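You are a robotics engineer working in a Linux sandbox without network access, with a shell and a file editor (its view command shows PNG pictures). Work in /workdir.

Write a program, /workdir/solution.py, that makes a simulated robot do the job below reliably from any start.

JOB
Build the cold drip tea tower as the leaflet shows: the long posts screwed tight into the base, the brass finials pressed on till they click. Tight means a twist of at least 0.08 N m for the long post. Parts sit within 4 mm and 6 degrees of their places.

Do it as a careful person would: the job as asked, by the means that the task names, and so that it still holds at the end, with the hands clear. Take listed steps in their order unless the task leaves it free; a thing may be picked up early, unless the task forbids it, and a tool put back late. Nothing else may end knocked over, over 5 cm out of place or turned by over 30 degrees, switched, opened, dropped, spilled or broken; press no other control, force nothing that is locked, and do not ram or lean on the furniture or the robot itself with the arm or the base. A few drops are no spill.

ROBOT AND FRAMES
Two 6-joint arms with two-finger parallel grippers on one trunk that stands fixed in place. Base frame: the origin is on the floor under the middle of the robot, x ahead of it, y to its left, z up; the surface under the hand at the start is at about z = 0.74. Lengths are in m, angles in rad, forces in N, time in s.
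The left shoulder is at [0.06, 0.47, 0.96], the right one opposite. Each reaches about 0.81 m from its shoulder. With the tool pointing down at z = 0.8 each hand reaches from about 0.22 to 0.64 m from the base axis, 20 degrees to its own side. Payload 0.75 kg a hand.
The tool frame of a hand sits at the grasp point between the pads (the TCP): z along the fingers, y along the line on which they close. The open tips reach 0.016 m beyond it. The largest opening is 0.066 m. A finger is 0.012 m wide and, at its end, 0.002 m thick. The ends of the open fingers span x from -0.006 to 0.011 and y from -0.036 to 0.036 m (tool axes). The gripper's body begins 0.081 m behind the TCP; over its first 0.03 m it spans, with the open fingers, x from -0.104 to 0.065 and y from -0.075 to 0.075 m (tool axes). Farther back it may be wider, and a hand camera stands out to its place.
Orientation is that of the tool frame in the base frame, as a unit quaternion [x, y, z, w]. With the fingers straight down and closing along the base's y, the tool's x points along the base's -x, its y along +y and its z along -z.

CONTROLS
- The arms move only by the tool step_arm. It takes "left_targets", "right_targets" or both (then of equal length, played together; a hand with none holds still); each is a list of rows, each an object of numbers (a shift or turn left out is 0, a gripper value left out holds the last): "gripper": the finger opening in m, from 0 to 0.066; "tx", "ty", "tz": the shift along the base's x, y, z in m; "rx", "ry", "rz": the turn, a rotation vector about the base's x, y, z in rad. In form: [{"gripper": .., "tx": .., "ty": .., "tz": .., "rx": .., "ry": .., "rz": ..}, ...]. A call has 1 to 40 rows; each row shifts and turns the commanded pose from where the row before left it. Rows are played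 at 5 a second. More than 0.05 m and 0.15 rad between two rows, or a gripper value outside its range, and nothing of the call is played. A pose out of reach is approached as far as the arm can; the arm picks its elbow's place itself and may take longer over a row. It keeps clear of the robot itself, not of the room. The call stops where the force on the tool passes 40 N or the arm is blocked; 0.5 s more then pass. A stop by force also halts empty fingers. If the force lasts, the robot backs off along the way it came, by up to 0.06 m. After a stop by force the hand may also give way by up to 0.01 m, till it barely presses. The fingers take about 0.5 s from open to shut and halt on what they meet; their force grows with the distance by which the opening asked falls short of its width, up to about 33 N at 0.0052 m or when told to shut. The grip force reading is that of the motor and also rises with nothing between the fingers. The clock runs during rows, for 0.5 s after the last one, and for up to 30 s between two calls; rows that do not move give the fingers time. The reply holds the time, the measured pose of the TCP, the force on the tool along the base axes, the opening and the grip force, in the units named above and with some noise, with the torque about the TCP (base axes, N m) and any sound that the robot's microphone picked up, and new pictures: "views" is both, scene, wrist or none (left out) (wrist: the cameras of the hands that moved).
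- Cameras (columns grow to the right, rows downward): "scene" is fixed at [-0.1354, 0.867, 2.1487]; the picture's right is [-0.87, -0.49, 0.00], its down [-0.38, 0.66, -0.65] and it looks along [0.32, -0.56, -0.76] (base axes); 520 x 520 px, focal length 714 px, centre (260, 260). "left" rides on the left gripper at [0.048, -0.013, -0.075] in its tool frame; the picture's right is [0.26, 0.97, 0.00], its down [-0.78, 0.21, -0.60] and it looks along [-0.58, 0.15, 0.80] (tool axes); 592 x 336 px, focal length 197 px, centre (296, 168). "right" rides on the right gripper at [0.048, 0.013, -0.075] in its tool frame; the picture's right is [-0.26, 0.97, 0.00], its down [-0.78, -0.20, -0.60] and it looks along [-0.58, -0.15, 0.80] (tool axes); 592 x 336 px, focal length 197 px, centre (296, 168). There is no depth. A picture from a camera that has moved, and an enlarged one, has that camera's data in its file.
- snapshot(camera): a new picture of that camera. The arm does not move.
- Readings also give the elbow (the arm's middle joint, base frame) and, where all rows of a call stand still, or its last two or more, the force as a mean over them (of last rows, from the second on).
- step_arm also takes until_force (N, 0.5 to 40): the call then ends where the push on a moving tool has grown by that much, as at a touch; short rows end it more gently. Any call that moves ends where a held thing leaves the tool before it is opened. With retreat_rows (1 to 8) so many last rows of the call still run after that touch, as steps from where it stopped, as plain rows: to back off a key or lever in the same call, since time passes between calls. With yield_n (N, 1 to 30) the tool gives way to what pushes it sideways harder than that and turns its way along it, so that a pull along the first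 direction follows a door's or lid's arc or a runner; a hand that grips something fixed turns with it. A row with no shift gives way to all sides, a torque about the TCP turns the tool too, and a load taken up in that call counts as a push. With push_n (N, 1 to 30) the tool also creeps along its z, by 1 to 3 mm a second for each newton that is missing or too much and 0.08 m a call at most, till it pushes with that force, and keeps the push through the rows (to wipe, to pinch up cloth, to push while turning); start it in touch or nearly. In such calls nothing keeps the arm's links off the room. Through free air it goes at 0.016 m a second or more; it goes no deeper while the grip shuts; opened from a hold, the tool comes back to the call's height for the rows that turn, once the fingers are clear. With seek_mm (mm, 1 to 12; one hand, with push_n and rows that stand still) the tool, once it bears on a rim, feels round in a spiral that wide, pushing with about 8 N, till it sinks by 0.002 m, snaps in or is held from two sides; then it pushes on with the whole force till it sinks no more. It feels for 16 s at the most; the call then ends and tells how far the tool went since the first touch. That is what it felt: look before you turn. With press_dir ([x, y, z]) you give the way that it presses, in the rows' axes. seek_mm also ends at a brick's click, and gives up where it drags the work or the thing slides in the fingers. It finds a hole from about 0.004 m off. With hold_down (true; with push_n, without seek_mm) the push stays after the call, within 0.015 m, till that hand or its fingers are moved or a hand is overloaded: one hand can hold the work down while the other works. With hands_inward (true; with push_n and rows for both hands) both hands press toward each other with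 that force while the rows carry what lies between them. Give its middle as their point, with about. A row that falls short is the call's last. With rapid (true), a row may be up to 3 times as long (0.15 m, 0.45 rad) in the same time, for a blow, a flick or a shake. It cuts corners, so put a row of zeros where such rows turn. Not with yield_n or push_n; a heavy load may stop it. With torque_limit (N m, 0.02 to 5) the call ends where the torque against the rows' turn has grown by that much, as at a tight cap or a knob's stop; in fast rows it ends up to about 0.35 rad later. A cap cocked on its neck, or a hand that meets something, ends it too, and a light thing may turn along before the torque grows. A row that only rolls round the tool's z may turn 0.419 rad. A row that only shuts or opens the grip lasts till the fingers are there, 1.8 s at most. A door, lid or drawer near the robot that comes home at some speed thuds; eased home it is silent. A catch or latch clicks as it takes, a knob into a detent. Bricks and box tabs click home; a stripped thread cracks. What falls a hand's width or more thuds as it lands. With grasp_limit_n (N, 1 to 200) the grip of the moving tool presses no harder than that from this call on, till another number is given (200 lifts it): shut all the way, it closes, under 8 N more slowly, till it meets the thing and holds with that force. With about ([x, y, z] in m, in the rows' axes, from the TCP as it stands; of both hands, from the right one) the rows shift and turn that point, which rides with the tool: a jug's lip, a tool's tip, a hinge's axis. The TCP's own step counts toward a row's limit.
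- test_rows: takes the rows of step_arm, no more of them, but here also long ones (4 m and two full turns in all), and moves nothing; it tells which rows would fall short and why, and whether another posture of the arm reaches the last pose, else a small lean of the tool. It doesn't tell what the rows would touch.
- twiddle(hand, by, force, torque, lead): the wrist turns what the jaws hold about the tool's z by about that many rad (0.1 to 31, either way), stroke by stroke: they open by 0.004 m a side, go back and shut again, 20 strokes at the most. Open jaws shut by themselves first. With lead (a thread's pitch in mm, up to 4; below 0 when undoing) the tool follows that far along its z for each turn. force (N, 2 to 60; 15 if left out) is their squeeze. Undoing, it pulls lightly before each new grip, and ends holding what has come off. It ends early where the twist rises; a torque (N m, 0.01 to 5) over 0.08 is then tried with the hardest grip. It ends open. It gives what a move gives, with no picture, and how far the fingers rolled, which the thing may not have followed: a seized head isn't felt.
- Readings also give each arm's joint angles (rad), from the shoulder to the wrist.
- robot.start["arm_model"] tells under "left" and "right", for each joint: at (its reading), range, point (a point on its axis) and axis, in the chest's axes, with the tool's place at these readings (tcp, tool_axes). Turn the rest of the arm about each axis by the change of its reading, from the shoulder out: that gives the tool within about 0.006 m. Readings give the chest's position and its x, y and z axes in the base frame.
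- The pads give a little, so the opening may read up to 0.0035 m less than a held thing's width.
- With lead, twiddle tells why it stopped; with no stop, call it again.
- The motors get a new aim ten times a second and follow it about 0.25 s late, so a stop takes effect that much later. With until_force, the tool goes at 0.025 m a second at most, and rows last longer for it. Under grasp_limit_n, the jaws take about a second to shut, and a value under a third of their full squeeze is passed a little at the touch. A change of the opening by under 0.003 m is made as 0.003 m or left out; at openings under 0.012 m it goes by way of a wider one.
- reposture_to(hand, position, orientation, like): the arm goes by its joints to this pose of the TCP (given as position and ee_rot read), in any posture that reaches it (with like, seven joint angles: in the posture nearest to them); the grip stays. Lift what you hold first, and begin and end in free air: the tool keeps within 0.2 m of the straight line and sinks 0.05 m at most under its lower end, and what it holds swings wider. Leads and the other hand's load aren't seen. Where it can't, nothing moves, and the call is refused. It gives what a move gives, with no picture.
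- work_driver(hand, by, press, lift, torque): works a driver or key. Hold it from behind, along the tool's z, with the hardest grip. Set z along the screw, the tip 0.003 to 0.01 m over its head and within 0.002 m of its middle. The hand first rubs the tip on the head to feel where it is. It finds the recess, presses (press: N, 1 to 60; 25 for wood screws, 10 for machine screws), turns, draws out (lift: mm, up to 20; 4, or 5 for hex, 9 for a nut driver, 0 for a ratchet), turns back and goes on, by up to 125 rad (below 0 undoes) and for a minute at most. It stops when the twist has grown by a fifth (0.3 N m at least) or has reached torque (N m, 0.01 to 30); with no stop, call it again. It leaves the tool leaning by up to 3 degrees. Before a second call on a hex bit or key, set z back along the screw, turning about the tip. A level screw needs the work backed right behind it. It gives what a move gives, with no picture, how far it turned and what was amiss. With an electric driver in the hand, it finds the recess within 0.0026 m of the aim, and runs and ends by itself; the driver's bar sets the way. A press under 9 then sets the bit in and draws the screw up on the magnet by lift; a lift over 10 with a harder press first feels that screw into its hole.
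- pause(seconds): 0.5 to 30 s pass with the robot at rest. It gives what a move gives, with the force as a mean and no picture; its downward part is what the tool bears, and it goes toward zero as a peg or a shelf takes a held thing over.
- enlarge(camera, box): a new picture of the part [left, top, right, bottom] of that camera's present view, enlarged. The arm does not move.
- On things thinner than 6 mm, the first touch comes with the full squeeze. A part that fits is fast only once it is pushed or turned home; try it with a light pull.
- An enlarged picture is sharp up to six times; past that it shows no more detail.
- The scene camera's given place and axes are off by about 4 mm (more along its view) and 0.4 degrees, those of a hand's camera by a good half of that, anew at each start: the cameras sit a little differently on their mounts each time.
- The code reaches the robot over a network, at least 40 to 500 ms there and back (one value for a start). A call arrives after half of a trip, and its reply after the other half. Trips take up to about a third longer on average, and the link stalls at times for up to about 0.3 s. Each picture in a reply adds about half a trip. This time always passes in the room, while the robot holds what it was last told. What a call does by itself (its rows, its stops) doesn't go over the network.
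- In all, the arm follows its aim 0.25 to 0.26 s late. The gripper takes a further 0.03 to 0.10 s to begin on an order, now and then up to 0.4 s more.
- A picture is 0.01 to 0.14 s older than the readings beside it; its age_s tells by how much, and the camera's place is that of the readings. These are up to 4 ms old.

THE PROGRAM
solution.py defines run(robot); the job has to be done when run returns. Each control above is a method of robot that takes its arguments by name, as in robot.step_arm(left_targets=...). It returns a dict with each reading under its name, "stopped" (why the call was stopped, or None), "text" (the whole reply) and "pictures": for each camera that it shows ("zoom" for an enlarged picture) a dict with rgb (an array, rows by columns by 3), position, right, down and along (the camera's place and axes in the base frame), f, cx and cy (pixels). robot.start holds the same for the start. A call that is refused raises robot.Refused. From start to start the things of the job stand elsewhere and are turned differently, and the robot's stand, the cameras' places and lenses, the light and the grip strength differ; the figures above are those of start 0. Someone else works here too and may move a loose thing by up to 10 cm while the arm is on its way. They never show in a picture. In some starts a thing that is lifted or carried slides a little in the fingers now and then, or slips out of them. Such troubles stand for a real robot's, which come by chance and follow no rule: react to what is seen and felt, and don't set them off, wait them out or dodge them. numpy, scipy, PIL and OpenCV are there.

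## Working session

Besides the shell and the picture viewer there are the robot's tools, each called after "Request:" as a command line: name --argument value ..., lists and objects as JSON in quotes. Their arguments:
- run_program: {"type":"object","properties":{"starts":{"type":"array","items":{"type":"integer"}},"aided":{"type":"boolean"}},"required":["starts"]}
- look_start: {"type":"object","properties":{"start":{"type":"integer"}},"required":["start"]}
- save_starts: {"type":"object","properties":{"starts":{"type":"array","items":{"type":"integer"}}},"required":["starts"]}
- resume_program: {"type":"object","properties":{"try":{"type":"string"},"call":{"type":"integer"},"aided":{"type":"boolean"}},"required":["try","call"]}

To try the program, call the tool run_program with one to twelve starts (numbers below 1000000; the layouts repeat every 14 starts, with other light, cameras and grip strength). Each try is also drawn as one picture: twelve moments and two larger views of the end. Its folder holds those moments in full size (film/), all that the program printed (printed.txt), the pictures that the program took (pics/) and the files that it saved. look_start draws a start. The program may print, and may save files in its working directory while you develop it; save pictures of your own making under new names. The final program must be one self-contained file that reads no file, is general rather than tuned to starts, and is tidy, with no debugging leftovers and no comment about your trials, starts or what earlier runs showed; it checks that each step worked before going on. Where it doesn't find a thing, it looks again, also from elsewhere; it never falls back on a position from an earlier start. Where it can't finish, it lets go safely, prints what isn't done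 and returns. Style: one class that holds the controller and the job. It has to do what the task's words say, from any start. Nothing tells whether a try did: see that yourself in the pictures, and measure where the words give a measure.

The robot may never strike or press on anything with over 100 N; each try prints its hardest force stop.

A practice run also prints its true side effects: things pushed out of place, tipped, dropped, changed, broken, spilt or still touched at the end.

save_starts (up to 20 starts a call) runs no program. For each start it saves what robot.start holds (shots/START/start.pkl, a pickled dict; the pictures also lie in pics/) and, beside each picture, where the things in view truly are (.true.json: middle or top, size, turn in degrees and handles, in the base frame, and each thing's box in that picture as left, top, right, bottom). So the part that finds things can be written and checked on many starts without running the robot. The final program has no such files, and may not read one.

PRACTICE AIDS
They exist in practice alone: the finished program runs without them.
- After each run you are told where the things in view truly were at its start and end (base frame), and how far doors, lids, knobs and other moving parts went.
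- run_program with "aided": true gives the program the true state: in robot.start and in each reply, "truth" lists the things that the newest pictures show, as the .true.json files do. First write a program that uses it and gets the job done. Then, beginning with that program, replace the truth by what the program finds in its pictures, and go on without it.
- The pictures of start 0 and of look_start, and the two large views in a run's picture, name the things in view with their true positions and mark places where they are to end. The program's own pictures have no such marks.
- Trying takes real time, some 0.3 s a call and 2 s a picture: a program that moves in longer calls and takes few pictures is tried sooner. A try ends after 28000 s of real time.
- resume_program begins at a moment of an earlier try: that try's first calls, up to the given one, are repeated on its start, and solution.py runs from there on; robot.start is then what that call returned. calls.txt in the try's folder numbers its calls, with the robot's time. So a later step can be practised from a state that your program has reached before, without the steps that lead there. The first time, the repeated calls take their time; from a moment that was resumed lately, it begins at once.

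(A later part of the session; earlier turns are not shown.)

```bash
cd /workdir/dev; cat p2_vision.py p3_ctl.py
```

```text
# ---------------------------------------------------------------- pictures

def picture_frame(picture):
    axes = np.array([picture["right"], picture["down"], picture["along"]]).T
    return pose(picture["position"], Rotation.from_matrix(axes).as_matrix())


def make_view(picture, camera):
    """A picture with its camera; several enlargements may share one camera."""
    rgb = np.asarray(picture["rgb"], np.float32)
    return Record(rgb=cv2.GaussianBlur(rgb, (0, 0), .7), camera=camera, f=picture["f"],
                  centre=np.array([picture["cx"], picture["cy"]]), size=np.array(rgb.shape[1::-1]),
                  hidden=np.zeros(rgb.shape[:2], np.uint8), slopes={})


def project(view, points):
    local = (points - place(view.camera.frame)) @ view.camera.frame[:3, :3]
    return view.centre + view.f * local[..., :2] / np.maximum(local[..., 2:], 1e-3), local[..., 2]


def pixels(image, uv):
    uv = np.clip(uv - .5, -5, 5000).astype(np.float32)
    return cv2.remap(image, uv[..., 0], uv[..., 1], cv2.INTER_LINEAR, borderMode=cv2.BORDER_REPLICATE)


def hide(view, points):
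    """Marks the convex hull of the points as covered by the robot."""
    uv, depth = project(view, points)
    if (depth > .004).sum() > 2:
        hull = cv2.convexHull(np.clip(uv[depth > .004], -9000, 9000).astype(np.int32))
        cv2.fillConvexPoly(view.hidden, hull, 1)


def in_sight(view, points):
    uv, depth = project(view, points)
    index = np.clip(uv, 0, view.size - 1).astype(int)
    inside = (depth > .015) & (uv > 3).all(-1) & (uv < view.size - 3).all(-1)
    return inside & (view.hidden[index[..., 1], index[..., 0]] == 0)


def behind(eye, points, part):
    """Which of the points does this part hide from the eye?"""
    back = np.linalg.inv(part.frame)
    start = apply(back, points)
    ray = apply(back, np.atleast_2d(eye)) - start
    rise = np.where(np.abs(ray[:, 2]) < 1e-9, 1e-9, ray[:, 2])
    nearest = -(start[:, :2] * ray[:, :2]).sum(1) / np.maximum((ray[:, :2] ** 2).sum(1), 1e-12)
    hit = np.zeros(len(points), bool)
    for outer, low, high, inner in part.drawing.solids[:part.drawing.opaque] + np.array([-.4, .4, -.4, .4]) * MM:
        t0, t1 = np.clip(np.sort([(low - start[:, 2]) / rise, (high - start[:, 2]) / rise], 0), 0, 1)
        radii = [norm(start[:, :2] + t[:, None] * ray[:, :2]) for t in (np.clip(nearest, t0, t1), t0, t1)]
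        hit |= (t1 > t0) & (radii[0] < outer) & (np.maximum(radii[1], radii[2]) > inner)
    return hit


def hiders(view, part, others):
    """Those of the others that may come between the camera and the part."""
    others = [other for other in others if other is not part and other.frame is not None and other.drawing.opaque]
    reach = [np.hypot(p.drawing.radius, p.drawing.height / 2) for p in (part, *others)]
    return [other for other, size in zip(others, reach[1:])
            if blocked(place(view.camera.frame), middle(part), middle(other)[None], size + reach[0])]


def outline(view, part, others=()):
    """The part's visible edge samples: place, normal in the picture (away from the material) and shade."""
    eye = apply(np.linalg.inv(part.frame), place(view.camera.frame)[None])[0]
    rims = part.drawing.rims
    points, out, (side, cap, mode, shade) = rims[:, :3], rims[:, 3:6], rims[:, 6:].T
    wall_shows, cap_shows = ((eye - points) * out).sum(1) * side > 0, (eye - points)[:, 2] * cap > 0
    keep = np.choose(mode.astype(int), [wall_shows ^ cap_shows, wall_shows | cap_shows, wall_shows & cap_shows])
    inward = np.where(cap_shows[:, None], -side[:, None] * out, -cap[:, None] * UP)
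    inward[mode == FOOT] = cap[mode == FOOT, None] * UP
    rows = [np.c_[points, np.cross(UP, out), inward, shade][keep]]
    r, z, slope, shade = part.drawing.walls.T
    cosine = (r + slope * (eye[2] - z)) / max(norm(eye[:2]), 1e-6)
    for sign in (1, -1):
        out = heading(np.arctan2(eye[1], eye[0]) + sign * np.arccos(np.clip(cosine, -1, 1)))
        samples = np.c_[r[:, None] * out + z[:, None] * UP, slope[:, None] * out + UP, -out, shade]
        rows.append(samples[np.abs(cosine) < .98])
    rows = np.vstack(rows)
    points = apply(part.frame, rows[:, :3])
    keep = in_sight(view, points)
    for other in (part, *others):
        if keep.any():
            keep[keep] = ~behind(place(view.camera.frame), points[keep], other)
    rows, points = rows[keep], points[keep]
    uv = project(view, points)[0]
    along, inward = (project(view, points + 1e-4 * rows[:, k:k + 3] @ part.frame[:3, :3].T)[0] - uv for k in (3, 6))
    normal = unit(along[:, ::-1] * [1, -1])
    normal *= np.where((normal * inward).sum(1, keepdims=True) > 0, -1, 1)
    return Record(points=points, normal=normal, shade=rows[:, 9])


def edge_support(view, edges, points, blur):
    """For many trial placements of the edge samples: how many of them the picture bears out, and how many it has in sight."""
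    blur = round(max(blur, .5) * 2) / 2
    if blur not in view.slopes:
        smooth = cv2.GaussianBlur(view.rgb, (0, 0), blur)
        view.slopes[blur] = [cv2.Sobel(smooth, -1, *d) * np.hypot(blur, 1) / 8 for d in ((1, 0), (0, 1))]
    uv = project(view, points)[0]
    gx, gy = (pixels(slope, uv) for slope in view.slopes[blur])
    nx, ny = edges.normal.T[:, :, None].astype(np.float32)
    across, along = gx * nx + gy * ny, gx * ny - gy * nx
    strength = norm(across) * (across.sum(-1) * edges.shade >= 0)
    aligned = np.clip(1 - 1.5 * norm(along) / (strength + 1e-3), 0, 1)
    visible = in_sight(view, points)
    return (np.clip((strength - 1.5) / 10, 0, 1) * aligned * visible).sum(1), visible.sum(1)


def find_edges(view, uv, edges, reach):
    """Distance in pixels from each sample to the likeliest edge along its normal, and whether there is one."""
    steps = np.arange(-np.ceil(reach.max()) - 1, np.ceil(reach.max()) + 1.1, .5)
    line = uv[:, None] + steps[None, :, None] * edges.normal[:, None]
    sideways = edges.normal[:, None, ::-1] * [1, -1]
    colour = sum(pixels(view.rgb, line + k * sideways) for k in (-1, 0, 1)) / 3
    change, steps = colour[:, 2:] - colour[:, :-2], steps[2:-2]
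    size = norm(change)
    before, at, after = size[:, :-2], size[:, 1:-1], size[:, 2:]
    peak = (at >= before) & (at > after) & (at > 4) & (change.sum(-1)[:, 1:-1] * edges.shade[:, None] >= 0)
    merit = peak * (np.abs(steps) <= reach[:, None]) * np.minimum(at, 40) * np.exp(-(steps / reach[:, None]) ** 2)
    best = np.arange(len(uv)), merit.argmax(1)
    bend = np.minimum(before[best] - 2 * at[best] + after[best], -1e-6)
    glare = .17 * np.sign(change.sum(-1)[:, 1:-1][best])
    return steps[best[1]] + .25 * np.clip((before[best] - after[best]) / bend, -2, 2) + glare, merit[best] > 0


def fit(views, parts, motions, others=(), slack=.003, gone=()):
    """Moves parts and cameras, in the given ways, so that the parts' outlines meet the pictures' edges.

    slack is how far off the outlines may be at first, and gone how far the first motions have gone already.
    Each part is told how many of its samples were in sight and which share of them was matched.
    Returns how far each motion went, in sigmas, and the covariance of that.
    """
    ends = np.cumsum([way[0][1].shape[1] for way in motions])
    free, amounts = {}, np.zeros(ends[-1])
    for way, end in zip(motions, ends):
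        for thing, twists in way:
            entry = free.setdefault(id(thing), Record(thing=thing, prior=thing.frame, twists=np.zeros((6, ends[-1]))))
            entry.twists[:, end - twists.shape[1]:end] = twists
    for scale in (1, .6, .35, .2, .1, 0, 0):
        samples = [np.zeros((0, 3 + len(amounts)))]
        for part in parts:
            part.seen = matched = 0
            for view in views:
                edges = outline(view, part, hiders(view, part, others or parts))
                if len(edges.points) < 3:
                    continue
                uv, depth = project(view, edges.points)
                noise = np.hypot(.3, .1 * MM * view.f / depth)
                reach = np.clip(scale * slack * view.f / depth, 1 + 3 * noise, 30)
                gap, found = find_edges(view, uv, edges, reach)
                part.seen += len(gap)
                matched += (found & (np.abs(gap) < 2.5 * noise)).sum()
                local = np.c_[edges.normal, -(edges.normal * (uv - view.centre)).sum(1) / view.f]
                push = (local * view.f / depth[:, None]) @ view.camera.frame[:3, :3].T
                slope = np.zeros((len(gap), len(amounts)))
                for thing, sign in ((part, 1), (view.camera, -1)):
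                    if id(thing) in free:
                        slope += sign * np.c_[push, np.cross(edges.points - place(thing.frame), push)] @ free[id(thing)].twists
                samples.append(np.c_[gap, noise, reach, slope][found])
            part.match = matched / max(part.seen, 1)
        samples = np.vstack(samples)
        (gap, noise, reach), slope = samples[:, :3].T, samples[:, 3:]
        step = np.zeros(len(amounts))
        for width in (1, .5, .3, .2):
            miss = (gap - slope @ step) / np.maximum(width * reach, noise)
            weighted = slope.T / (noise * (1 + miss ** 2)) ** 2
            knowledge = weighted @ slope + np.eye(len(amounts))
            step = np.linalg.solve(knowledge, weighted @ gap - amounts - np.pad(gone, (0, len(amounts) - len(gone))))
        amounts += step
        for entry in free.values():
            entry.thing.frame = nudged(entry.prior, entry.twists @ amounts)
    return amounts, np.linalg.inv(knowledge)


def support_at(views, part, frames, step, others=()):
    """The share of the part's outline that the views bear out at each of these nearby frames, which lie step apart."""
    moves = frames @ np.linalg.inv(part.frame)
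    tally = np.zeros((2, len(moves)))
    for view in views:
        edges = outline(view, part, hiders(view, part, others))
        if len(edges.points):
            if len(moves) > 50:
                edges = Record(**{name: values[::len(edges.points) // 70 + 1] for name, values in vars(edges).items()})
            blur = min(.4 * step * view.f / np.median(project(view, edges.points)[1]), 5)
            tally += np.hstack([edge_support(view, edges, apply(moves[k:k + 2000], edges.points), blur)
                                for k in range(0, len(moves), 2000)])
    return tally[0] / (tally[1] + 8)


def best_views(views, part, count):
    """The views that show the part largest."""
    points = np.array([place(part.frame), middle(part), top(part)])
    merits = [in_sight(view, points).mean() * view.f / max(project(view, points)[1][1], .05) for view in views]
    return [views[k] for k in np.argsort(merits)[::-1][:count] if merits[k] > 0]


def scan(views, part, frames, step, others):
    """The support at like frames spread over the table, taken patch by patch since the outline changes."""
    patches = np.unique(np.floor(place(frames)[:, :2] / .09), axis=0, return_inverse=True)[1].ravel()
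    support = np.zeros(len(frames))
    for patch in range(patches.max() + 1):
        inside = frames[patches == patch]
        part.frame = inside.mean(0)
        support[patches == patch] = support_at(best_views(views, part, 3), part, inside, step, others)
    return support


def lattice(step, *halves):
    ticks = [np.arange(-round(half / step), round(half / step) + 1) * step for half in halves]
    return np.stack(np.meshgrid(*ticks, indexing="ij"), -1).reshape(-1, len(halves))


def swivel(views, parts, half, step):
    """Turns the views' camera to where the outlines of the parts find the most support."""
    camera = views[0].camera
    turns = turn(lattice(step, half, half, half))
    total = np.zeros(len(turns))
    for view in views:
        for part in parts:
            edges = outline(view, part, [p for p in parts if p is not part])
            if len(edges.points):
                trials = (edges.points - place(camera.frame)) @ turns + place(camera.frame)
                total += edge_support(view, edges, trials, .5 * step * view.f)[0]
    camera.frame = pose(place(camera.frame), turns[total.argmax()] @ camera.frame[:3, :3])


# ---------------------------------------------------------------- the robot's bulk

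# Sections of a finger: z, its span along x, and that along y from the pad's face.
FINGER = np.array([(16, -1, 11, 0, 3), (0, -7, 14, 0, 9), (-20, -14, 17, 1, 16), (-45, -25, 28, 3, 24), (-62, -27, 28, 4, 25)])


def finger_corners(opening, sign):
    """Corners of the convex hull of one finger, with some room round it, in the tool frame."""
    return MM * np.array([(x, sign * (opening / 2 / MM + y), z + 2) for z, x0, x1, y0, y1 in FINGER
                          for x in (x0 - 2, x1 + 1) for y in (y0 - 1, y1 + 1)])


def finger_balls():
    """Small balls along the edges of the fingertip, and larger ones that fill the rest of the finger."""
    balls = [(5, 1.5, 14.5, 1.5), (3, 5, -3, 5), (2, 8, -17, 7), (0, 12, -35, 10), (0, 15, -55, 12), (-3, 15, -70, 18)]
    for z, size in ((15, 1), (9, 1), (3, 2), (-5, 3), (-14, 4), (-25, 6), (-38, 9), (-55, 11)):
        x0, x1, y0, y1 = (np.interp(-z, -FINGER[:, 0], column) for column in FINGER.T[1:])
        across = (y0 + size, y1 - size) if size < 9 else ((y0 + y1) / 2,)
        balls += [(x, y, z, size) for x in (x0 + size, x1 - size) for y in across]
    return np.array(balls)


FINGER_FILLING = finger_balls()
FINGER_BALLS = 2 * len(FINGER_FILLING)


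def hand_balls(opening, side):
    """Balls (x, y, z, radius) in the tool frame that fill the hand; the fingers come first."""
    fingers = [(FINGER_FILLING + [0, opening / 2 / MM, 0, 0]) * [1, sign, 1, 1] for sign in (1, -1)]
    balls = [(x, y, -95, 18) for x in (-12, 8) for y in (-62, -38, -13, 13, 38, 62)]
    balls += [(55, -13 * side, -85, 16), (32, -13 * side, -87, 10), (-45, 0, -110, 16)]
    balls += [(x, y, z, 20) for x, z in ((-75, -112), (-92, -100)) for y in (-8, 8)]
    balls += [(0, 0, -120, 32), (0, 0, -150, 36), (0, 0, -180, 38), (0, 0, -210, 38)]
    return MM * np.vstack(fingers + [balls])


def arm_balls(arm, q, opening):
    """Centres of the balls that fill the hand and the arm at the readings q, and their radii."""
    frame, _, points = forward(arm, q + misreading(arm, q))
    hand = hand_balls(opening, arm.side)
    t = np.linspace(0, .87, 7)[:, None]
    links = [(1 - t) * points[..., k, None, :] + t * points[..., k + 1, None, :] for k in (2, 1)]
    radii = np.r_[hand[:, 3], .055, .045, .035, .035, .04, .04, .04, .06, .045, .04, .04, .04, .04, .055]
    return np.concatenate([apply(frame, hand[:, :3])] + links, -2) + arm.errors[6:9], radii


def gap_to(part, centres, radii):
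    """Distance from each ball to the part's solids; for far balls it is only a lower bound."""
    size = part.drawing
    gaps = norm(centres - middle(part)) - np.hypot(size.radius, size.height / 2) - radii
    near = gaps < .04
    local = (centres[near] - place(part.frame)) @ part.frame[:3, :3]
    r, z = norm(local[:, :2]), local[:, 2]
    outer, low, high, inner = size.solids.T[:, :, None]
    dr, dz = np.maximum(r - outer, np.where(inner > 0, inner - r, -1)), np.maximum(low - z, z - high)
    apart = np.hypot(np.maximum(dr, 0), np.maximum(dz, 0)) + np.minimum(np.maximum(dr, dz), 0)
    gaps[near] = apart.min(0) - np.broadcast_to(radii, near.shape)[near]
    return gaps


def middle(part):
    return place(part.frame) + part.frame[:3, 2] * part.drawing.height / 2


def top(part):
    return place(part.frame) + part.frame[:3, 2] * part.drawing.height


def landmark(part):
    """The point round which the part's drawn edges lie."""
    return place(part.frame) + part.frame[:3, 2] * part.drawing.rims[:, 2].mean()


def trust(part):
    """How well the last fit bore the part out."""
    return part.match * part.seen / (part.seen + 20)


def askew(part, twist):
    """How much the twist turns the part in ways that matter."""
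    return norm(twist[3:5]) + 2 * abs(twist[5]) * (part.kind == "shelf")


def overlap(part, other):
    balls = part.drawing.balls
    return gap_to(other, apply(part.frame, balls[:, :3]), balls[:, 3]).min() < -.008


def blocked(eyes, points, centres, radii):
    """Does any ball lie across the line of sight from each eye to its point?"""
    ray, to_ball = (points - eyes)[..., None, :], centres - eyes[..., None, :]
    t = np.clip((to_ball * ray).sum(-1) / (ray * ray).sum(-1), 0, 1)
    return (norm(to_ball - t[..., None] * ray) < radii).any(-1)
class Setback(Exception):
    """A step did not work out."""


class TowerBuilder:
    """Controls both arms and builds the tower."""

    def __init__(self, robot):
        self.robot = robot
        self.now = robot.start
        chest = np.array(self.now["chest position"])
        self.arms = [make_arm(name, self.now["arm_model"][name], chest) for name in HANDS]
        self.left, self.right = self.arms
        self.clicks = 0
        self.take_in(self.now)
        for arm in self.arms:
            arm.command = arm.joints
            arm.lens = np.linalg.inv(forward(arm, arm.joints)[0]) @ picture_frame(self.now["pictures"][arm.name])
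        self.optics = {name: make_view(picture, None) for name, picture in self.now["pictures"].items()}
        self.scene = Record(name="scene", frame=picture_frame(self.now["pictures"]["scene"]))
        self.parts = [new_part(kind) for kind, count in KIT.items() for _ in range(count)]
        self.base, self.fixtures = self.parts[0], []
        self.base.seated, self.home = True, None
        self.board, self.leaflet = np.array([.47, 0, TABLE + BOARD[2]]), .225
        self.steps = [Record(kind=kind, height=height * MM, entry=entry * MM, offset=offset, part=None, done=False)
                      for kind, height, entry, on_post in LEAFLET for offset in (HOLES if on_post else [np.zeros(3)])]
        self.chance = np.random.default_rng(0)

    # ------------------------------------------------------------ talking to the robot

    def call(self, control, **arguments):
        try:
            reply = getattr(self.robot, control)(**arguments)
        except self.robot.Refused as refusal:
            raise Setback(f"{control} was refused: {refusal}") from refusal
        self.clicks += "click" in str(reply.get("text", "")).lower()
        if "left_position" in reply:
            self.take_in(reply)
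        return reply

    def take_in(self, reply):
        self.now = reply
        for arm in self.arms:
            arm.joints = joints_read(arm, reply)
            arm.width = reply[arm.name + "_width"]
            arm.force = np.array(reply[arm.name + "_contact_force"])
            arm.frame = true_frame(arm, arm.joints)
            if arm.held:
                arm.held.frame = arm.frame @ arm.hold

    def other(self, arm):
        return self.right if arm is self.left else self.left

    # ------------------------------------------------------------ moving

    def send(self, arm, commands, opening=None, **options):
        """Plays joint commands, one a row; the opening is set in the first row."""
        frames = forward(arm, np.vstack([arm.command, commands]))[0]
        rows = []
        for start, goal in zip(frames, frames[1:]):
            twist = twist_between(start, goal)
            pieces = int(max(norm(twist[:3]) / .048, norm(twist[3:]) / .145)) + 1
            rows += [dict(zip(("tx", "ty", "tz", "rx", "ry", "rz"), (twist / pieces).tolist())) for _ in range(pieces)]
        if opening is not None:
            rows[0]["gripper"] = arm.opening = float(opening)
        arm.command = np.array(commands[-1])
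        for k in range(0, len(rows), 40):
            reply = self.call("step_arm", **{arm.name + "_targets": rows[k:k + 40]}, **options)
            if reply["stopped"]:
                arm.command = arm.joints
                raise Setback(f"the {arm.name} arm was {reply['stopped']}")

    def follow(self, arm, path, wait=0, learn=True, **options):
        """Drives the joints along a path of readings, leading each by as much as its friction holds it back."""
        start = at = arm.joints
        command, way, commands = arm.command, np.zeros(6), []
        for q in path:
            moves = np.abs(q - at) > .001
            way, at = np.where(moves, np.sign(q - at), way), np.where(moves, q, at)
            command = np.where(way != 0, q - arm.sag + way * arm.play, command)
            commands.append(command)
        self.send(arm, [arm.command] * wait + commands + [command], **options)
        if learn:
            self.learn_sag(arm, way * (np.abs(arm.joints - start) > .003), .6)

    def learn_sag(self, arm, way, trust):
        """Updates the sag from where the joints have come to rest after sliding this way."""
        lag = arm.joints - arm.command
        arm.sag = np.where(way != 0, arm.sag + trust * (lag + way * arm.play - arm.sag), arm.sag)
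        arm.sag = np.clip(arm.sag, lag - arm.play - .002, lag + arm.play + .002)

    def line(self, arm, start, goal, step=.02):
        """Joint readings, one a row, along the straight way between two frames."""
        twist = twist_between(start, goal)
        rows = int(max(norm(twist[:3]) / step, norm(twist[3:]) / (5 * step))) + 1
        return inverse(arm, between(start, goal, np.arange(1, rows + 1) / rows))

    def glide(self, arm, goal, step=.01, **options):
        self.follow(arm, self.line(arm, arm.frame, goal, step), **options)

    def nudge(self, arm, point, shift, step=.004, learn=True, **options):
        """Shifts a point that rides with the tool. The command does not turn, so the arm moves at its finest."""
        start, aim = arm.joints, forward(arm, arm.command)[0]
        lag = start - arm.command
        low, high = np.minimum(arm.sag - arm.play, lag) - lag, np.maximum(arm.sag + arm.play, lag) - lag
        to_joints = np.linalg.inv(jacobian(arm, arm.command))[:, :3]
        to_point = jacobian(arm, start + misreading(arm, start), point - arm.errors[6:9])[:3]
        rows, move, moves = int(norm(shift) / step) + 1, np.zeros(3), []
        for k in range(1, rows + 1):
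            for _ in range(80):
                slide = np.clip(0, to_joints @ move + low, to_joints @ move + high)
                move = move + .5 * (shift * k / rows - to_point @ slide)
            moves.append(move)
        self.send(arm, solve(arm, shifted(aim, np.array(moves + [move]))), **options)
        if learn:
            went = arm.joints - start
            self.learn_sag(arm, np.sign(went) * (np.abs(went) > .002) * (went * slide > 0), .7)

    def settle(self, arm, goal, within, tries=2):
        """Nudges the tool till it is that near the goal."""
        for _ in range(tries):
            if norm(goal - place(arm.frame)) > within:
                self.nudge(arm, place(arm.frame), goal - place(arm.frame))

    def swing(self, arm, way, pace):
        """Moves the joints straight from waypoint to waypoint, starting and ending softly."""
        path = [arm.joints[None]]
        for q in way:
            start = path[-1][-1]
            rows = int(np.abs((q - start) * [1.5, 1.5, 1.5, 1, 1, .8]).max() / pace * 1.3) + 2
            t = np.arange(1, rows + 1)[:, None] / rows
            path.append(start + (t - .1 * np.sin(2 * np.pi * t)) * (q - start))
        self.follow(arm, np.vstack(path[1:]), learn=False)

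    def resync(self, arm, goal):
        """Ends a move at these joints by an absolute command, since relative rows drift."""
        arm.sag = SAG.copy()
        q = goal - arm.sag
        frame = forward(arm, q)[0]
        self.call("reposture_to", hand=arm.name, position=place(frame).tolist(),
                  orientation=Rotation.from_matrix(frame[:3, :3]).as_quat().tolist(),
                  like=np.insert(arm.sign * q, 2, 0).tolist())
        arm.command = q

    def grip(self, arm, opening, **options):
        self.send(arm, [arm.command], opening=opening, **options)

    # ------------------------------------------------------------ looking

    def camera_of(self, arm):
        return Record(name=arm.name, frame=camera_frame(arm, arm.joints), arm=arm, joints=arm.joints)

    def shoot(self, camera, centre=None, half=None):
        """A new picture, enlarged round the ball of that centre and half size if one is given."""
        whole = self.optics[camera.name]
        whole.camera = camera
        if centre is None:
            picture = self.call("snapshot", camera=camera.name)["pictures"][camera.name]
        else:
            uv, depth = project(whole, centre)
            extent = whole.size * np.clip(half * whole.f / max(depth, .01) / whole.size[1], 1 / 12, .5)
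            uv = np.clip(uv, extent, whole.size - extent)
            picture = self.call("enlarge", camera=camera.name, box=np.r_[uv - extent, uv + extent].tolist())["pictures"]["zoom"]
        view = make_view(picture, camera)
        self.mask_robot(view, centre)
        return view

    def mask_robot(self, view, subject=None):
        """Marks where the arms cover the picture; what lies behind the subject covers nothing of it."""
        eye = place(view.camera.frame)
        corners = np.vstack([lattice(1, 1, 1, 1)[:13], lattice(1, 1, 1, 1)[14:]])
        for arm in self.arms:
            centres, radii = arm_balls(arm, arm.joints, arm.width)
            if arm.name == view.camera.name:
                for sign in (1, -1):
                    hide(view, apply(arm.frame, finger_corners(arm.width, sign)))
                continue
            for centre, radius in zip(centres, radii):
                if subject is None or norm(centre - eye) - radius < norm(subject - eye) + .02:
                    hide(view, centre + (radius + .002) * unit(corners))

    def carried(self, part):
        return any(part is arm.held for arm in self.arms)
```

```bash
cd /workdir/dev; cat p4_plan.py p5_grasp.py
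```

```text
    # ------------------------------------------------------------ keeping clear

    def room_gaps(self, centres, radii, spare=()):
        """Distance from each ball to the table, leaflet, next workplace, platform and all things but those spared."""
        x, y, z = np.moveaxis(centres - self.board, -1, 0)
        off_board = (np.abs(x) > BOARD[0] + radii) | (np.abs(y) > BOARD[1] + radii)
        gaps = np.min([z + BOARD[2] * off_board, self.leaflet + .25 * np.clip(z, 0, .5) - x,
                       np.max([.57 - np.abs(y), z - .17, .28 - centres[..., 0]], 0)], 0) - radii
        gaps = np.minimum(gaps, np.maximum(centres[..., 0] - PLATFORM[0], centres[..., 2] - PLATFORM[1]) - radii)
        for part in self.parts + self.fixtures:
            if part.frame is not None and not self.carried(part) and not any(part is other for other in spare):
                gaps = np.minimum(gaps, gap_to(part, centres, radii))
        return gaps

    def bulk(self, arm, q):
        """Balls that fill the arm and what it carries."""
        centres, radii = arm_balls(arm, q, arm.width)
        if arm.held:
            balls = arm.held.drawing.balls
            centres = np.concatenate([centres, apply(true_frame(arm, q) @ arm.hold, balls[:, :3])], -2)
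            radii = np.r_[radii, balls[:, 3]]
        return centres, radii

    def arm_gaps(self, arm, centres, radii, joints=None):
        """Distance from each ball to the other arm, as it stands or at those joints."""
        other = self.other(arm)
        there, sizes = self.bulk(other, other.joints if joints is None else joints)
        apart = cdist(centres.reshape(-1, 3), there) - sizes
        return apart.min(1).reshape(centres.shape[:-1]) - radii

    def clearance(self, arm, q):
        centres, radii = self.bulk(arm, q)
        return np.minimum(self.room_gaps(centres, radii), self.arm_gaps(arm, centres, radii) - .01).min(-1)

    def passable(self, arm, starts, goals, ends):
        """Which straight joint moves keep clear? Near the ends (joints, clearance) less room is asked."""
        starts, goals = np.broadcast_arrays(starts, goals)
        counts = (np.abs((goals - starts) * REACHES).sum(-1) / .025).astype(int) + 2
        q = np.concatenate([np.linspace(a, b, n) for a, b, n in zip(starts, goals, counts)])
        frames = true_frame(arm, q)
        wanted = np.min([gap - .002 + .25 * norm((q - end) * REACHES) for end, gap in ends] + [np.full(len(q), .022)], 0)
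        fine = self.clearance(arm, q) > wanted
        if arm.held and arm.held.kind in GLASSWARE:
            fine &= (frames @ arm.hold)[:, 2, 2] > np.cos(lean(arm.held.frame) + .25)
        return np.logical_and.reduceat(fine, np.cumsum(counts) - counts)

    def route(self, arm, goal):
        """Waypoints of a free way to these joints, or None."""
        start = arm.joints
        ends = [(q, self.clearance(arm, q[None])[0]) for q in (start, goal)]
        if self.passable(arm, start[None], goal[None], ends)[0]:
            return [goal]
        first, last = true_frame(arm, start), true_frame(arm, goal)
        for scatter in (.03, .06, .1, .14):
            vias = between(first, last, np.clip(self.chance.uniform(-.3, 1.3, 120), 0, 1))
            rise = self.chance.uniform(0, 4 * scatter, (120, 1)) * UP
            vias = inverse(arm, shifted(vias, self.chance.normal(0, scatter, (120, 3)) * [1, 1, 0] + rise))
            if not arm.held:
                vias[::3] = start + self.chance.uniform(0, 1, (40, 1)) * (goal - start)
                vias[::3, 1:] += self.chance.uniform(.1, 1, (40, 1)) * (PARKED - vias[::3])[:, 1:]
            vias = vias[margin(arm, vias) > 0]
            vias = vias[self.clearance(arm, vias) > .025][:45]
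            if not len(vias):
                continue
            out, back = vias[self.passable(arm, start, vias, ends)], vias[self.passable(arm, vias, goal, ends)]
            pairs = np.array([(a, b) for a in out for b in back]).reshape(-1, 2, 6)
            length = sum(norm((a - b) * REACHES) for a, b in ((start, pairs[:, 0]), (pairs[:, 0], pairs[:, 1]), (pairs[:, 1], goal)))
            pairs = pairs[np.argsort(length + .1 * (pairs[:, 0] != pairs[:, 1]).any(-1))[:80]]
            for k in range(0, len(pairs), 16):
                for a, b in pairs[k:k + 16][self.passable(arm, pairs[k:k + 16, 0], pairs[k:k + 16, 1], ends)]:
                    return [a, goal] if (a == b).all() else [a, b, goal]
        return None

    def travel(self, arm, goal, may_displace=True):
        """Moves the arm through free air to these joints; the other arm makes way if it has to."""
        other = self.other(arm)
        may_displace = may_displace and not other.held
        crowded = may_displace and self.arm_gaps(arm, *self.bulk(arm, goal)).min() < .03
        way = None if crowded else self.route(arm, goal)
        if way is None and may_displace:
            self.park(other)
            way = self.route(arm, goal)
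        if way is None:
            raise Setback(f"the {arm.name} arm finds no free way")
        self.move(arm, way)

    def move(self, arm, way):
        self.swing(arm, way, .09 if arm.held else .14)
        self.resync(arm, way[-1])

    def park(self, arm, posture=PARKED):
        goal = posture * [arm.side, 1, 1, 1, 1, 1]
        if np.abs(arm.joints - goal).max() > .1:
            self.travel(arm, goal, may_displace=False)

    def viewpoints(self, arm, points, distance, elevation, azimuth, reserved, room):
        """Joints from which the hand's camera sees the points, near that distance, elevation and (either) azimuth.

        They keep clear of the other arm at its present and its reserved joints.
        """
        count, target, other = 2500, np.mean(points, 0), self.other(arm)
        home = np.arctan2(*(arm.shoulder - target)[1::-1])
        turned, raised = home + self.chance.uniform(-1.7, 1.7, count), self.chance.uniform(.05, 1.55, count)
        far = distance * np.exp(self.chance.uniform(-.15, .7, count))
        axes = tool_axes(turned + np.pi, np.pi / 2 - raised, self.chance.normal(0, 1, count))
        axes = axes @ turn(self.chance.normal([.08 * arm.side, .3, 0], .1, (count, 3)))
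        eyes = target + far[:, None] * (np.cos(raised)[:, None] * heading(turned) + np.sin(raised)[:, None] * UP)
        q = np.vstack([arm.joints, inverse(arm, pose(eyes - axes @ place(arm.lens), axes))])
        cameras = true_frame(arm, q) @ arm.lens
        eyes, sight = place(cameras), apply(np.linalg.inv(cameras), target[None])[:, 0]
        away = unit(eyes - target)
        cost = 2 * np.abs(np.log(norm(sight) / distance)) + 1.5 * np.abs(np.arcsin(away[:, 2]) - elevation)
        cost += .6 * norm((q - arm.joints) * REACHES) - .6 * (np.arange(len(q)) == 0)
        if azimuth is not None:
            cost += 1.5 * np.abs(np.sin(np.arctan2(away[:, 1], away[:, 0]) - azimuth))
        aimed = (np.abs(sight[:, 0]) < .6 * sight[:, 2]) & (np.abs(sight[:, 1] + .3 * sight[:, 2]) < .3 * sight[:, 2])
        keep = np.nonzero((margin(arm, q) > 0) & aimed)[0]
        keep = keep[np.argsort(cost[keep])[:500]]
        keep = keep[self.clearance(arm, q[keep]) > room]
        mine, sizes = self.bulk(arm, q[keep])
        for joints in reserved:
            theirs, radii = self.bulk(other, joints)
            clear = (cdist(mine.reshape(-1, 3), theirs) - radii).min(1).reshape(len(keep), -1) - sizes > .03
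            keep, mine = keep[clear.all(1)], mine[clear.all(1)]
        centres, radii = arm_balls(other, reserved[0] if len(reserved) else other.joints, other.width)
        for point in points:
            hidden = blocked(eyes[keep], point, centres, radii + .003)
            for part in self.parts:
                if part.frame is not None and not self.carried(part) and gap_to(part, point[None], 0.0)[0] > .001:
                    hidden |= behind(eyes[keep], np.tile(point, (len(keep), 1)), part)
            cost[keep] += 6 * hidden / len(points)
        return q[keep[np.argsort(cost[keep])[:4]]]

    def look_from(self, arm, points, distance, elevation, azimuth=None, reserved=(), room=.025):
        """Brings the hand's camera to a viewpoint. Tells whether it got to one."""
        for q in self.viewpoints(arm, np.atleast_2d(points), distance, elevation, azimuth, reserved, room):
            if (q == arm.joints).all():
                return True
            way = self.route(arm, q)
            if way is not None:
                self.move(arm, way)
                return True
        return False


    # ------------------------------------------------------------ choosing a grasp

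    def site_costs(self, arm, part, frame, rise, back=APPROACH, beside=None):
        """How awkward it is to hold the part at that frame in each way, to come and go, and to raise it.

        beside gives the joints of the other arm, if that has to stay near.
        """
        how, stand_in = HANDLING[part.kind], Record(drawing=part.drawing, frame=frame)
        tools = frame @ how.tools.reshape(-1, 4, 4)
        stations = [(backed(tools, k * back), how.opening) for k in ((0, .4, 1) if back else (0,))]
        stations += [(shifted(tools, up * UP), how.width) for up in np.arange(rise, 0, -.045)]
        q = inverse(arm, np.array([frames for frames, _ in stations]))
        room = margin(arm, q).min(0)
        costs = np.where(room > 0, .08 / (np.maximum(room, 0) + .04), np.inf)
        for k, (_, opening) in enumerate(stations):
            alive = np.nonzero(np.isfinite(costs))[0]
            centres, radii = arm_balls(arm, q[k, alive], opening)
            gaps = self.room_gaps(centres, radii, [part])
            if opening == how.opening:
                gaps = np.minimum(gaps, gap_to(stand_in, centres, radii))
            if beside is not None:
                gaps = np.minimum(gaps, self.arm_gaps(arm, centres, radii, beside) - .015)
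            gap = np.minimum(2 * gaps[:, :FINGER_BALLS].min(1), gaps[:, FINGER_BALLS:].min(1))
            costs[alive] += np.where(gap > .003, np.maximum(.015 / np.maximum(gap, .003) - 1, 0) / (1 + k), np.inf)
        return costs.reshape(how.tools.shape[:2])

    def site(self, part, frame, rise):
        """The costs at that frame by arm, way, turn of the part that makes no difference to it, and remaining azimuth."""
        period = len(AZIMUTHS) // 3 if part.kind == "shelf" else 1
        costs = np.array([self.site_costs(arm, part, frame, rise) + HANDLING[part.kind].dislike / 2 for arm in self.arms])
        return Record(frame=frame, costs=costs.reshape(2, -1, len(AZIMUTHS) // period, period), period=period)

    def leg(self, part, start, end):
        """The easiest grasp that takes the part from one site to another."""
        costs = start.costs.min(2) + end.costs.min(2)
        hand, way, phase = np.unravel_index(costs.argmin(), costs.shape)
        first, last = (site.costs[hand, way, :, phase].argmin() * site.period for site in (start, end))
        return Record(arm=self.arms[hand], part=part, cost=costs.min(), tool=HANDLING[part.kind].tools[way, first + phase],
                      origin=start.frame, goal=end.frame, final=True,
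                      spin=pose(np.zeros(3), about(2, AZIMUTHS[last] - AZIMUTHS[first])))

    def free_spots(self, part, count):
        """Places on the board with room round them, within easy reach of the arms."""
        spots = self.board + lattice(.02, BOARD[0] - .045, BOARD[1] - .045, 0)
        room = np.min([norm((spots - middle(other))[:, :2]) - other.drawing.radius - .03 * other.seated
                       for other in self.around(part)], 0) - part.drawing.radius
        reaches = np.array([norm((spots - arm.shoulder)[:, :2]) for arm in self.arms])
        merit = np.minimum(room, .06) - .3 * np.maximum(reaches.min(0) - .5, 0) - .3 * np.maximum(reaches.max(0) - .62, 0)
        chosen = []
        for k in np.argsort(-merit):
            if room[k] > .02 and len(chosen) < count and all(norm(spots[k] - spot) > .05 for spot in chosen):
                chosen.append(spots[k])
        return chosen

    def stopovers(self, part):
        """Sites where the part can be set down to be gripped anew."""
        spots = self.free_spots(part, 10)
        frames = [pose(spot) for spot in spots if part.kind not in ("long post", "shelf", "globe")]
        if part.kind == "globe":
            frames = [shifted(cup.frame, .004 * UP) for cup in self.fixtures if cup.kind == "cup"]
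        elif lean(part.frame) > 1:
            frames += [frame for spot in spots[:3] for frame in resting(part.drawing, spot, np.pi / 2, AZIMUTHS[::3])]
        return [self.site(part, frame, LIFT) for frame in frames]

    def relays(self, part, start, end, stops):
        """The first legs of ways that lead over one or two of the stops; each costs as much as its whole way."""
        onward = np.array([self.leg(part, stop, end).cost for stop in stops])
        grasps = [self.leg(part, start, stop) for stop in stops]
        for grasp, stop, direct in zip(grasps, stops, onward):
            further = min(self.leg(part, stop, other).cost + rest for other, rest in zip(stops, onward))
            grasp.cost, grasp.final = grasp.cost + STOPOVER + min(direct, STOPOVER + further), False
        return grasps

    def choose_grasp(self, part, step):
        """The first leg of the easiest way of the part to the step's seat."""
        start, end = self.site(part, part.frame, LIFT), self.site(part, self.seat_of(step), HANDLING[part.kind].rise)
        grasps = [self.leg(part, start, end)]
        if grasps[0].cost > 2 * STOPOVER and np.isfinite(start.costs).any():
            grasps += self.relays(part, start, end, self.stopovers(part))
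        return min(grasps, key=lambda grasp: grasp.cost)

    def choose_rescue(self, part):
        """The grasp that moves the part away if the growing tower would shut it in, or None."""
        step = [step for step in self.steps if step.kind == part.kind][-1]
        start, fixtures = self.site(part, part.frame, LIFT), self.fixtures
        ghost = Record(**{**vars(self.base), "drawing": drawing([], [], [(82, 0, step.height / MM)])})
        self.fixtures = fixtures + [ghost]
        shut_in = self.site(part, part.frame, LIFT).costs.min() > start.costs.min() + STOPOVER
        stops = self.stopovers(part) if shut_in else []
        self.fixtures = fixtures
        if stops:
            end = self.site(part, self.seat_of(step), HANDLING[part.kind].rise)
            grasp = min(self.relays(part, start, end, stops), key=lambda grasp: grasp.cost)
            return grasp if np.isfinite(grasp.cost) else None
        return None

    def choose_bearing(self, arm, post):
        """The tool frame in which the shut fingers best bear on the base, well away from the post, and its cost."""
        spots = apply(self.base.frame, np.vstack([r * heading(AZIMUTHS[::2]) + .018 * UP for r in (.025, .062, .072)]))
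        axes = tool_axes(AZIMUTHS[:, None], TILTS[TILTS < 1][::2]).reshape(-1, 3, 3)
        tools = pose(spots[:, None] - axes @ FINGERTIP, axes).reshape(-1, 4, 4)
        q = inverse(arm, np.array([tools, backed(tools, APPROACH)]))
        room = margin(arm, q).min(0)
        tools, (centres, radii) = tools[room > 0], arm_balls(arm, q[:, room > 0], 0)
        gaps = self.room_gaps(centres, radii, [self.base])
        gaps[..., FINGER_BALLS:] = np.minimum(gaps, gap_to(self.base, centres, radii))[..., FINGER_BALLS:]
        busy = place(post.frame) + .05 * unit(self.other(arm).shoulder - place(post.frame))
        apart = (norm((centres[0] - busy)[..., :2]) - radii).min(-1)
        costs = .04 / (room[room > 0] + .04) + .02 / np.clip(gaps.min((0, 2)), .001, .02) + .2 / np.maximum(apart, .01)
        costs += tools[:, 2, 2]
        return tools[costs.argmin()], costs.min()

    def choose_turning(self, part):
        """The hand and the way to hold the standing post that make for long, easy strokes, while the other holds the base."""
        how, frame, choices = HANDLING[part.kind], pose(place(part.frame)), []
        for arm in self.arms:
            bearing, effort = self.choose_bearing(self.other(arm), part)
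            beside = inverse(self.other(arm), bearing)
            costs = worst = self.site_costs(arm, part, frame, 0, 0, beside) + how.dislike
            entries = self.site_costs(arm, part, frame, 0, APPROACH, beside)
            for steps in range(1, 19):
                worst = np.maximum(worst, np.roll(costs, -steps, 1))
                easiest = np.min([np.roll(entries, -k, 1) for k in range(steps + 1)], 0)
                total = worst + .3 * easiest + 40 / steps + .5 * effort
                way, low = np.unravel_index(total.argmin(), total.shape)
                entry = np.roll(entries[way], -low)[:steps + 1].argmin()
                choices.append(Record(cost=total.min(), arm=arm, part=part, tool=how.tools[way, low], bearing=bearing,
                                      entry=AZIMUTHS[entry], sweep=AZIMUTHS[steps]))
        return min(choices, key=lambda choice: choice.cost)
```

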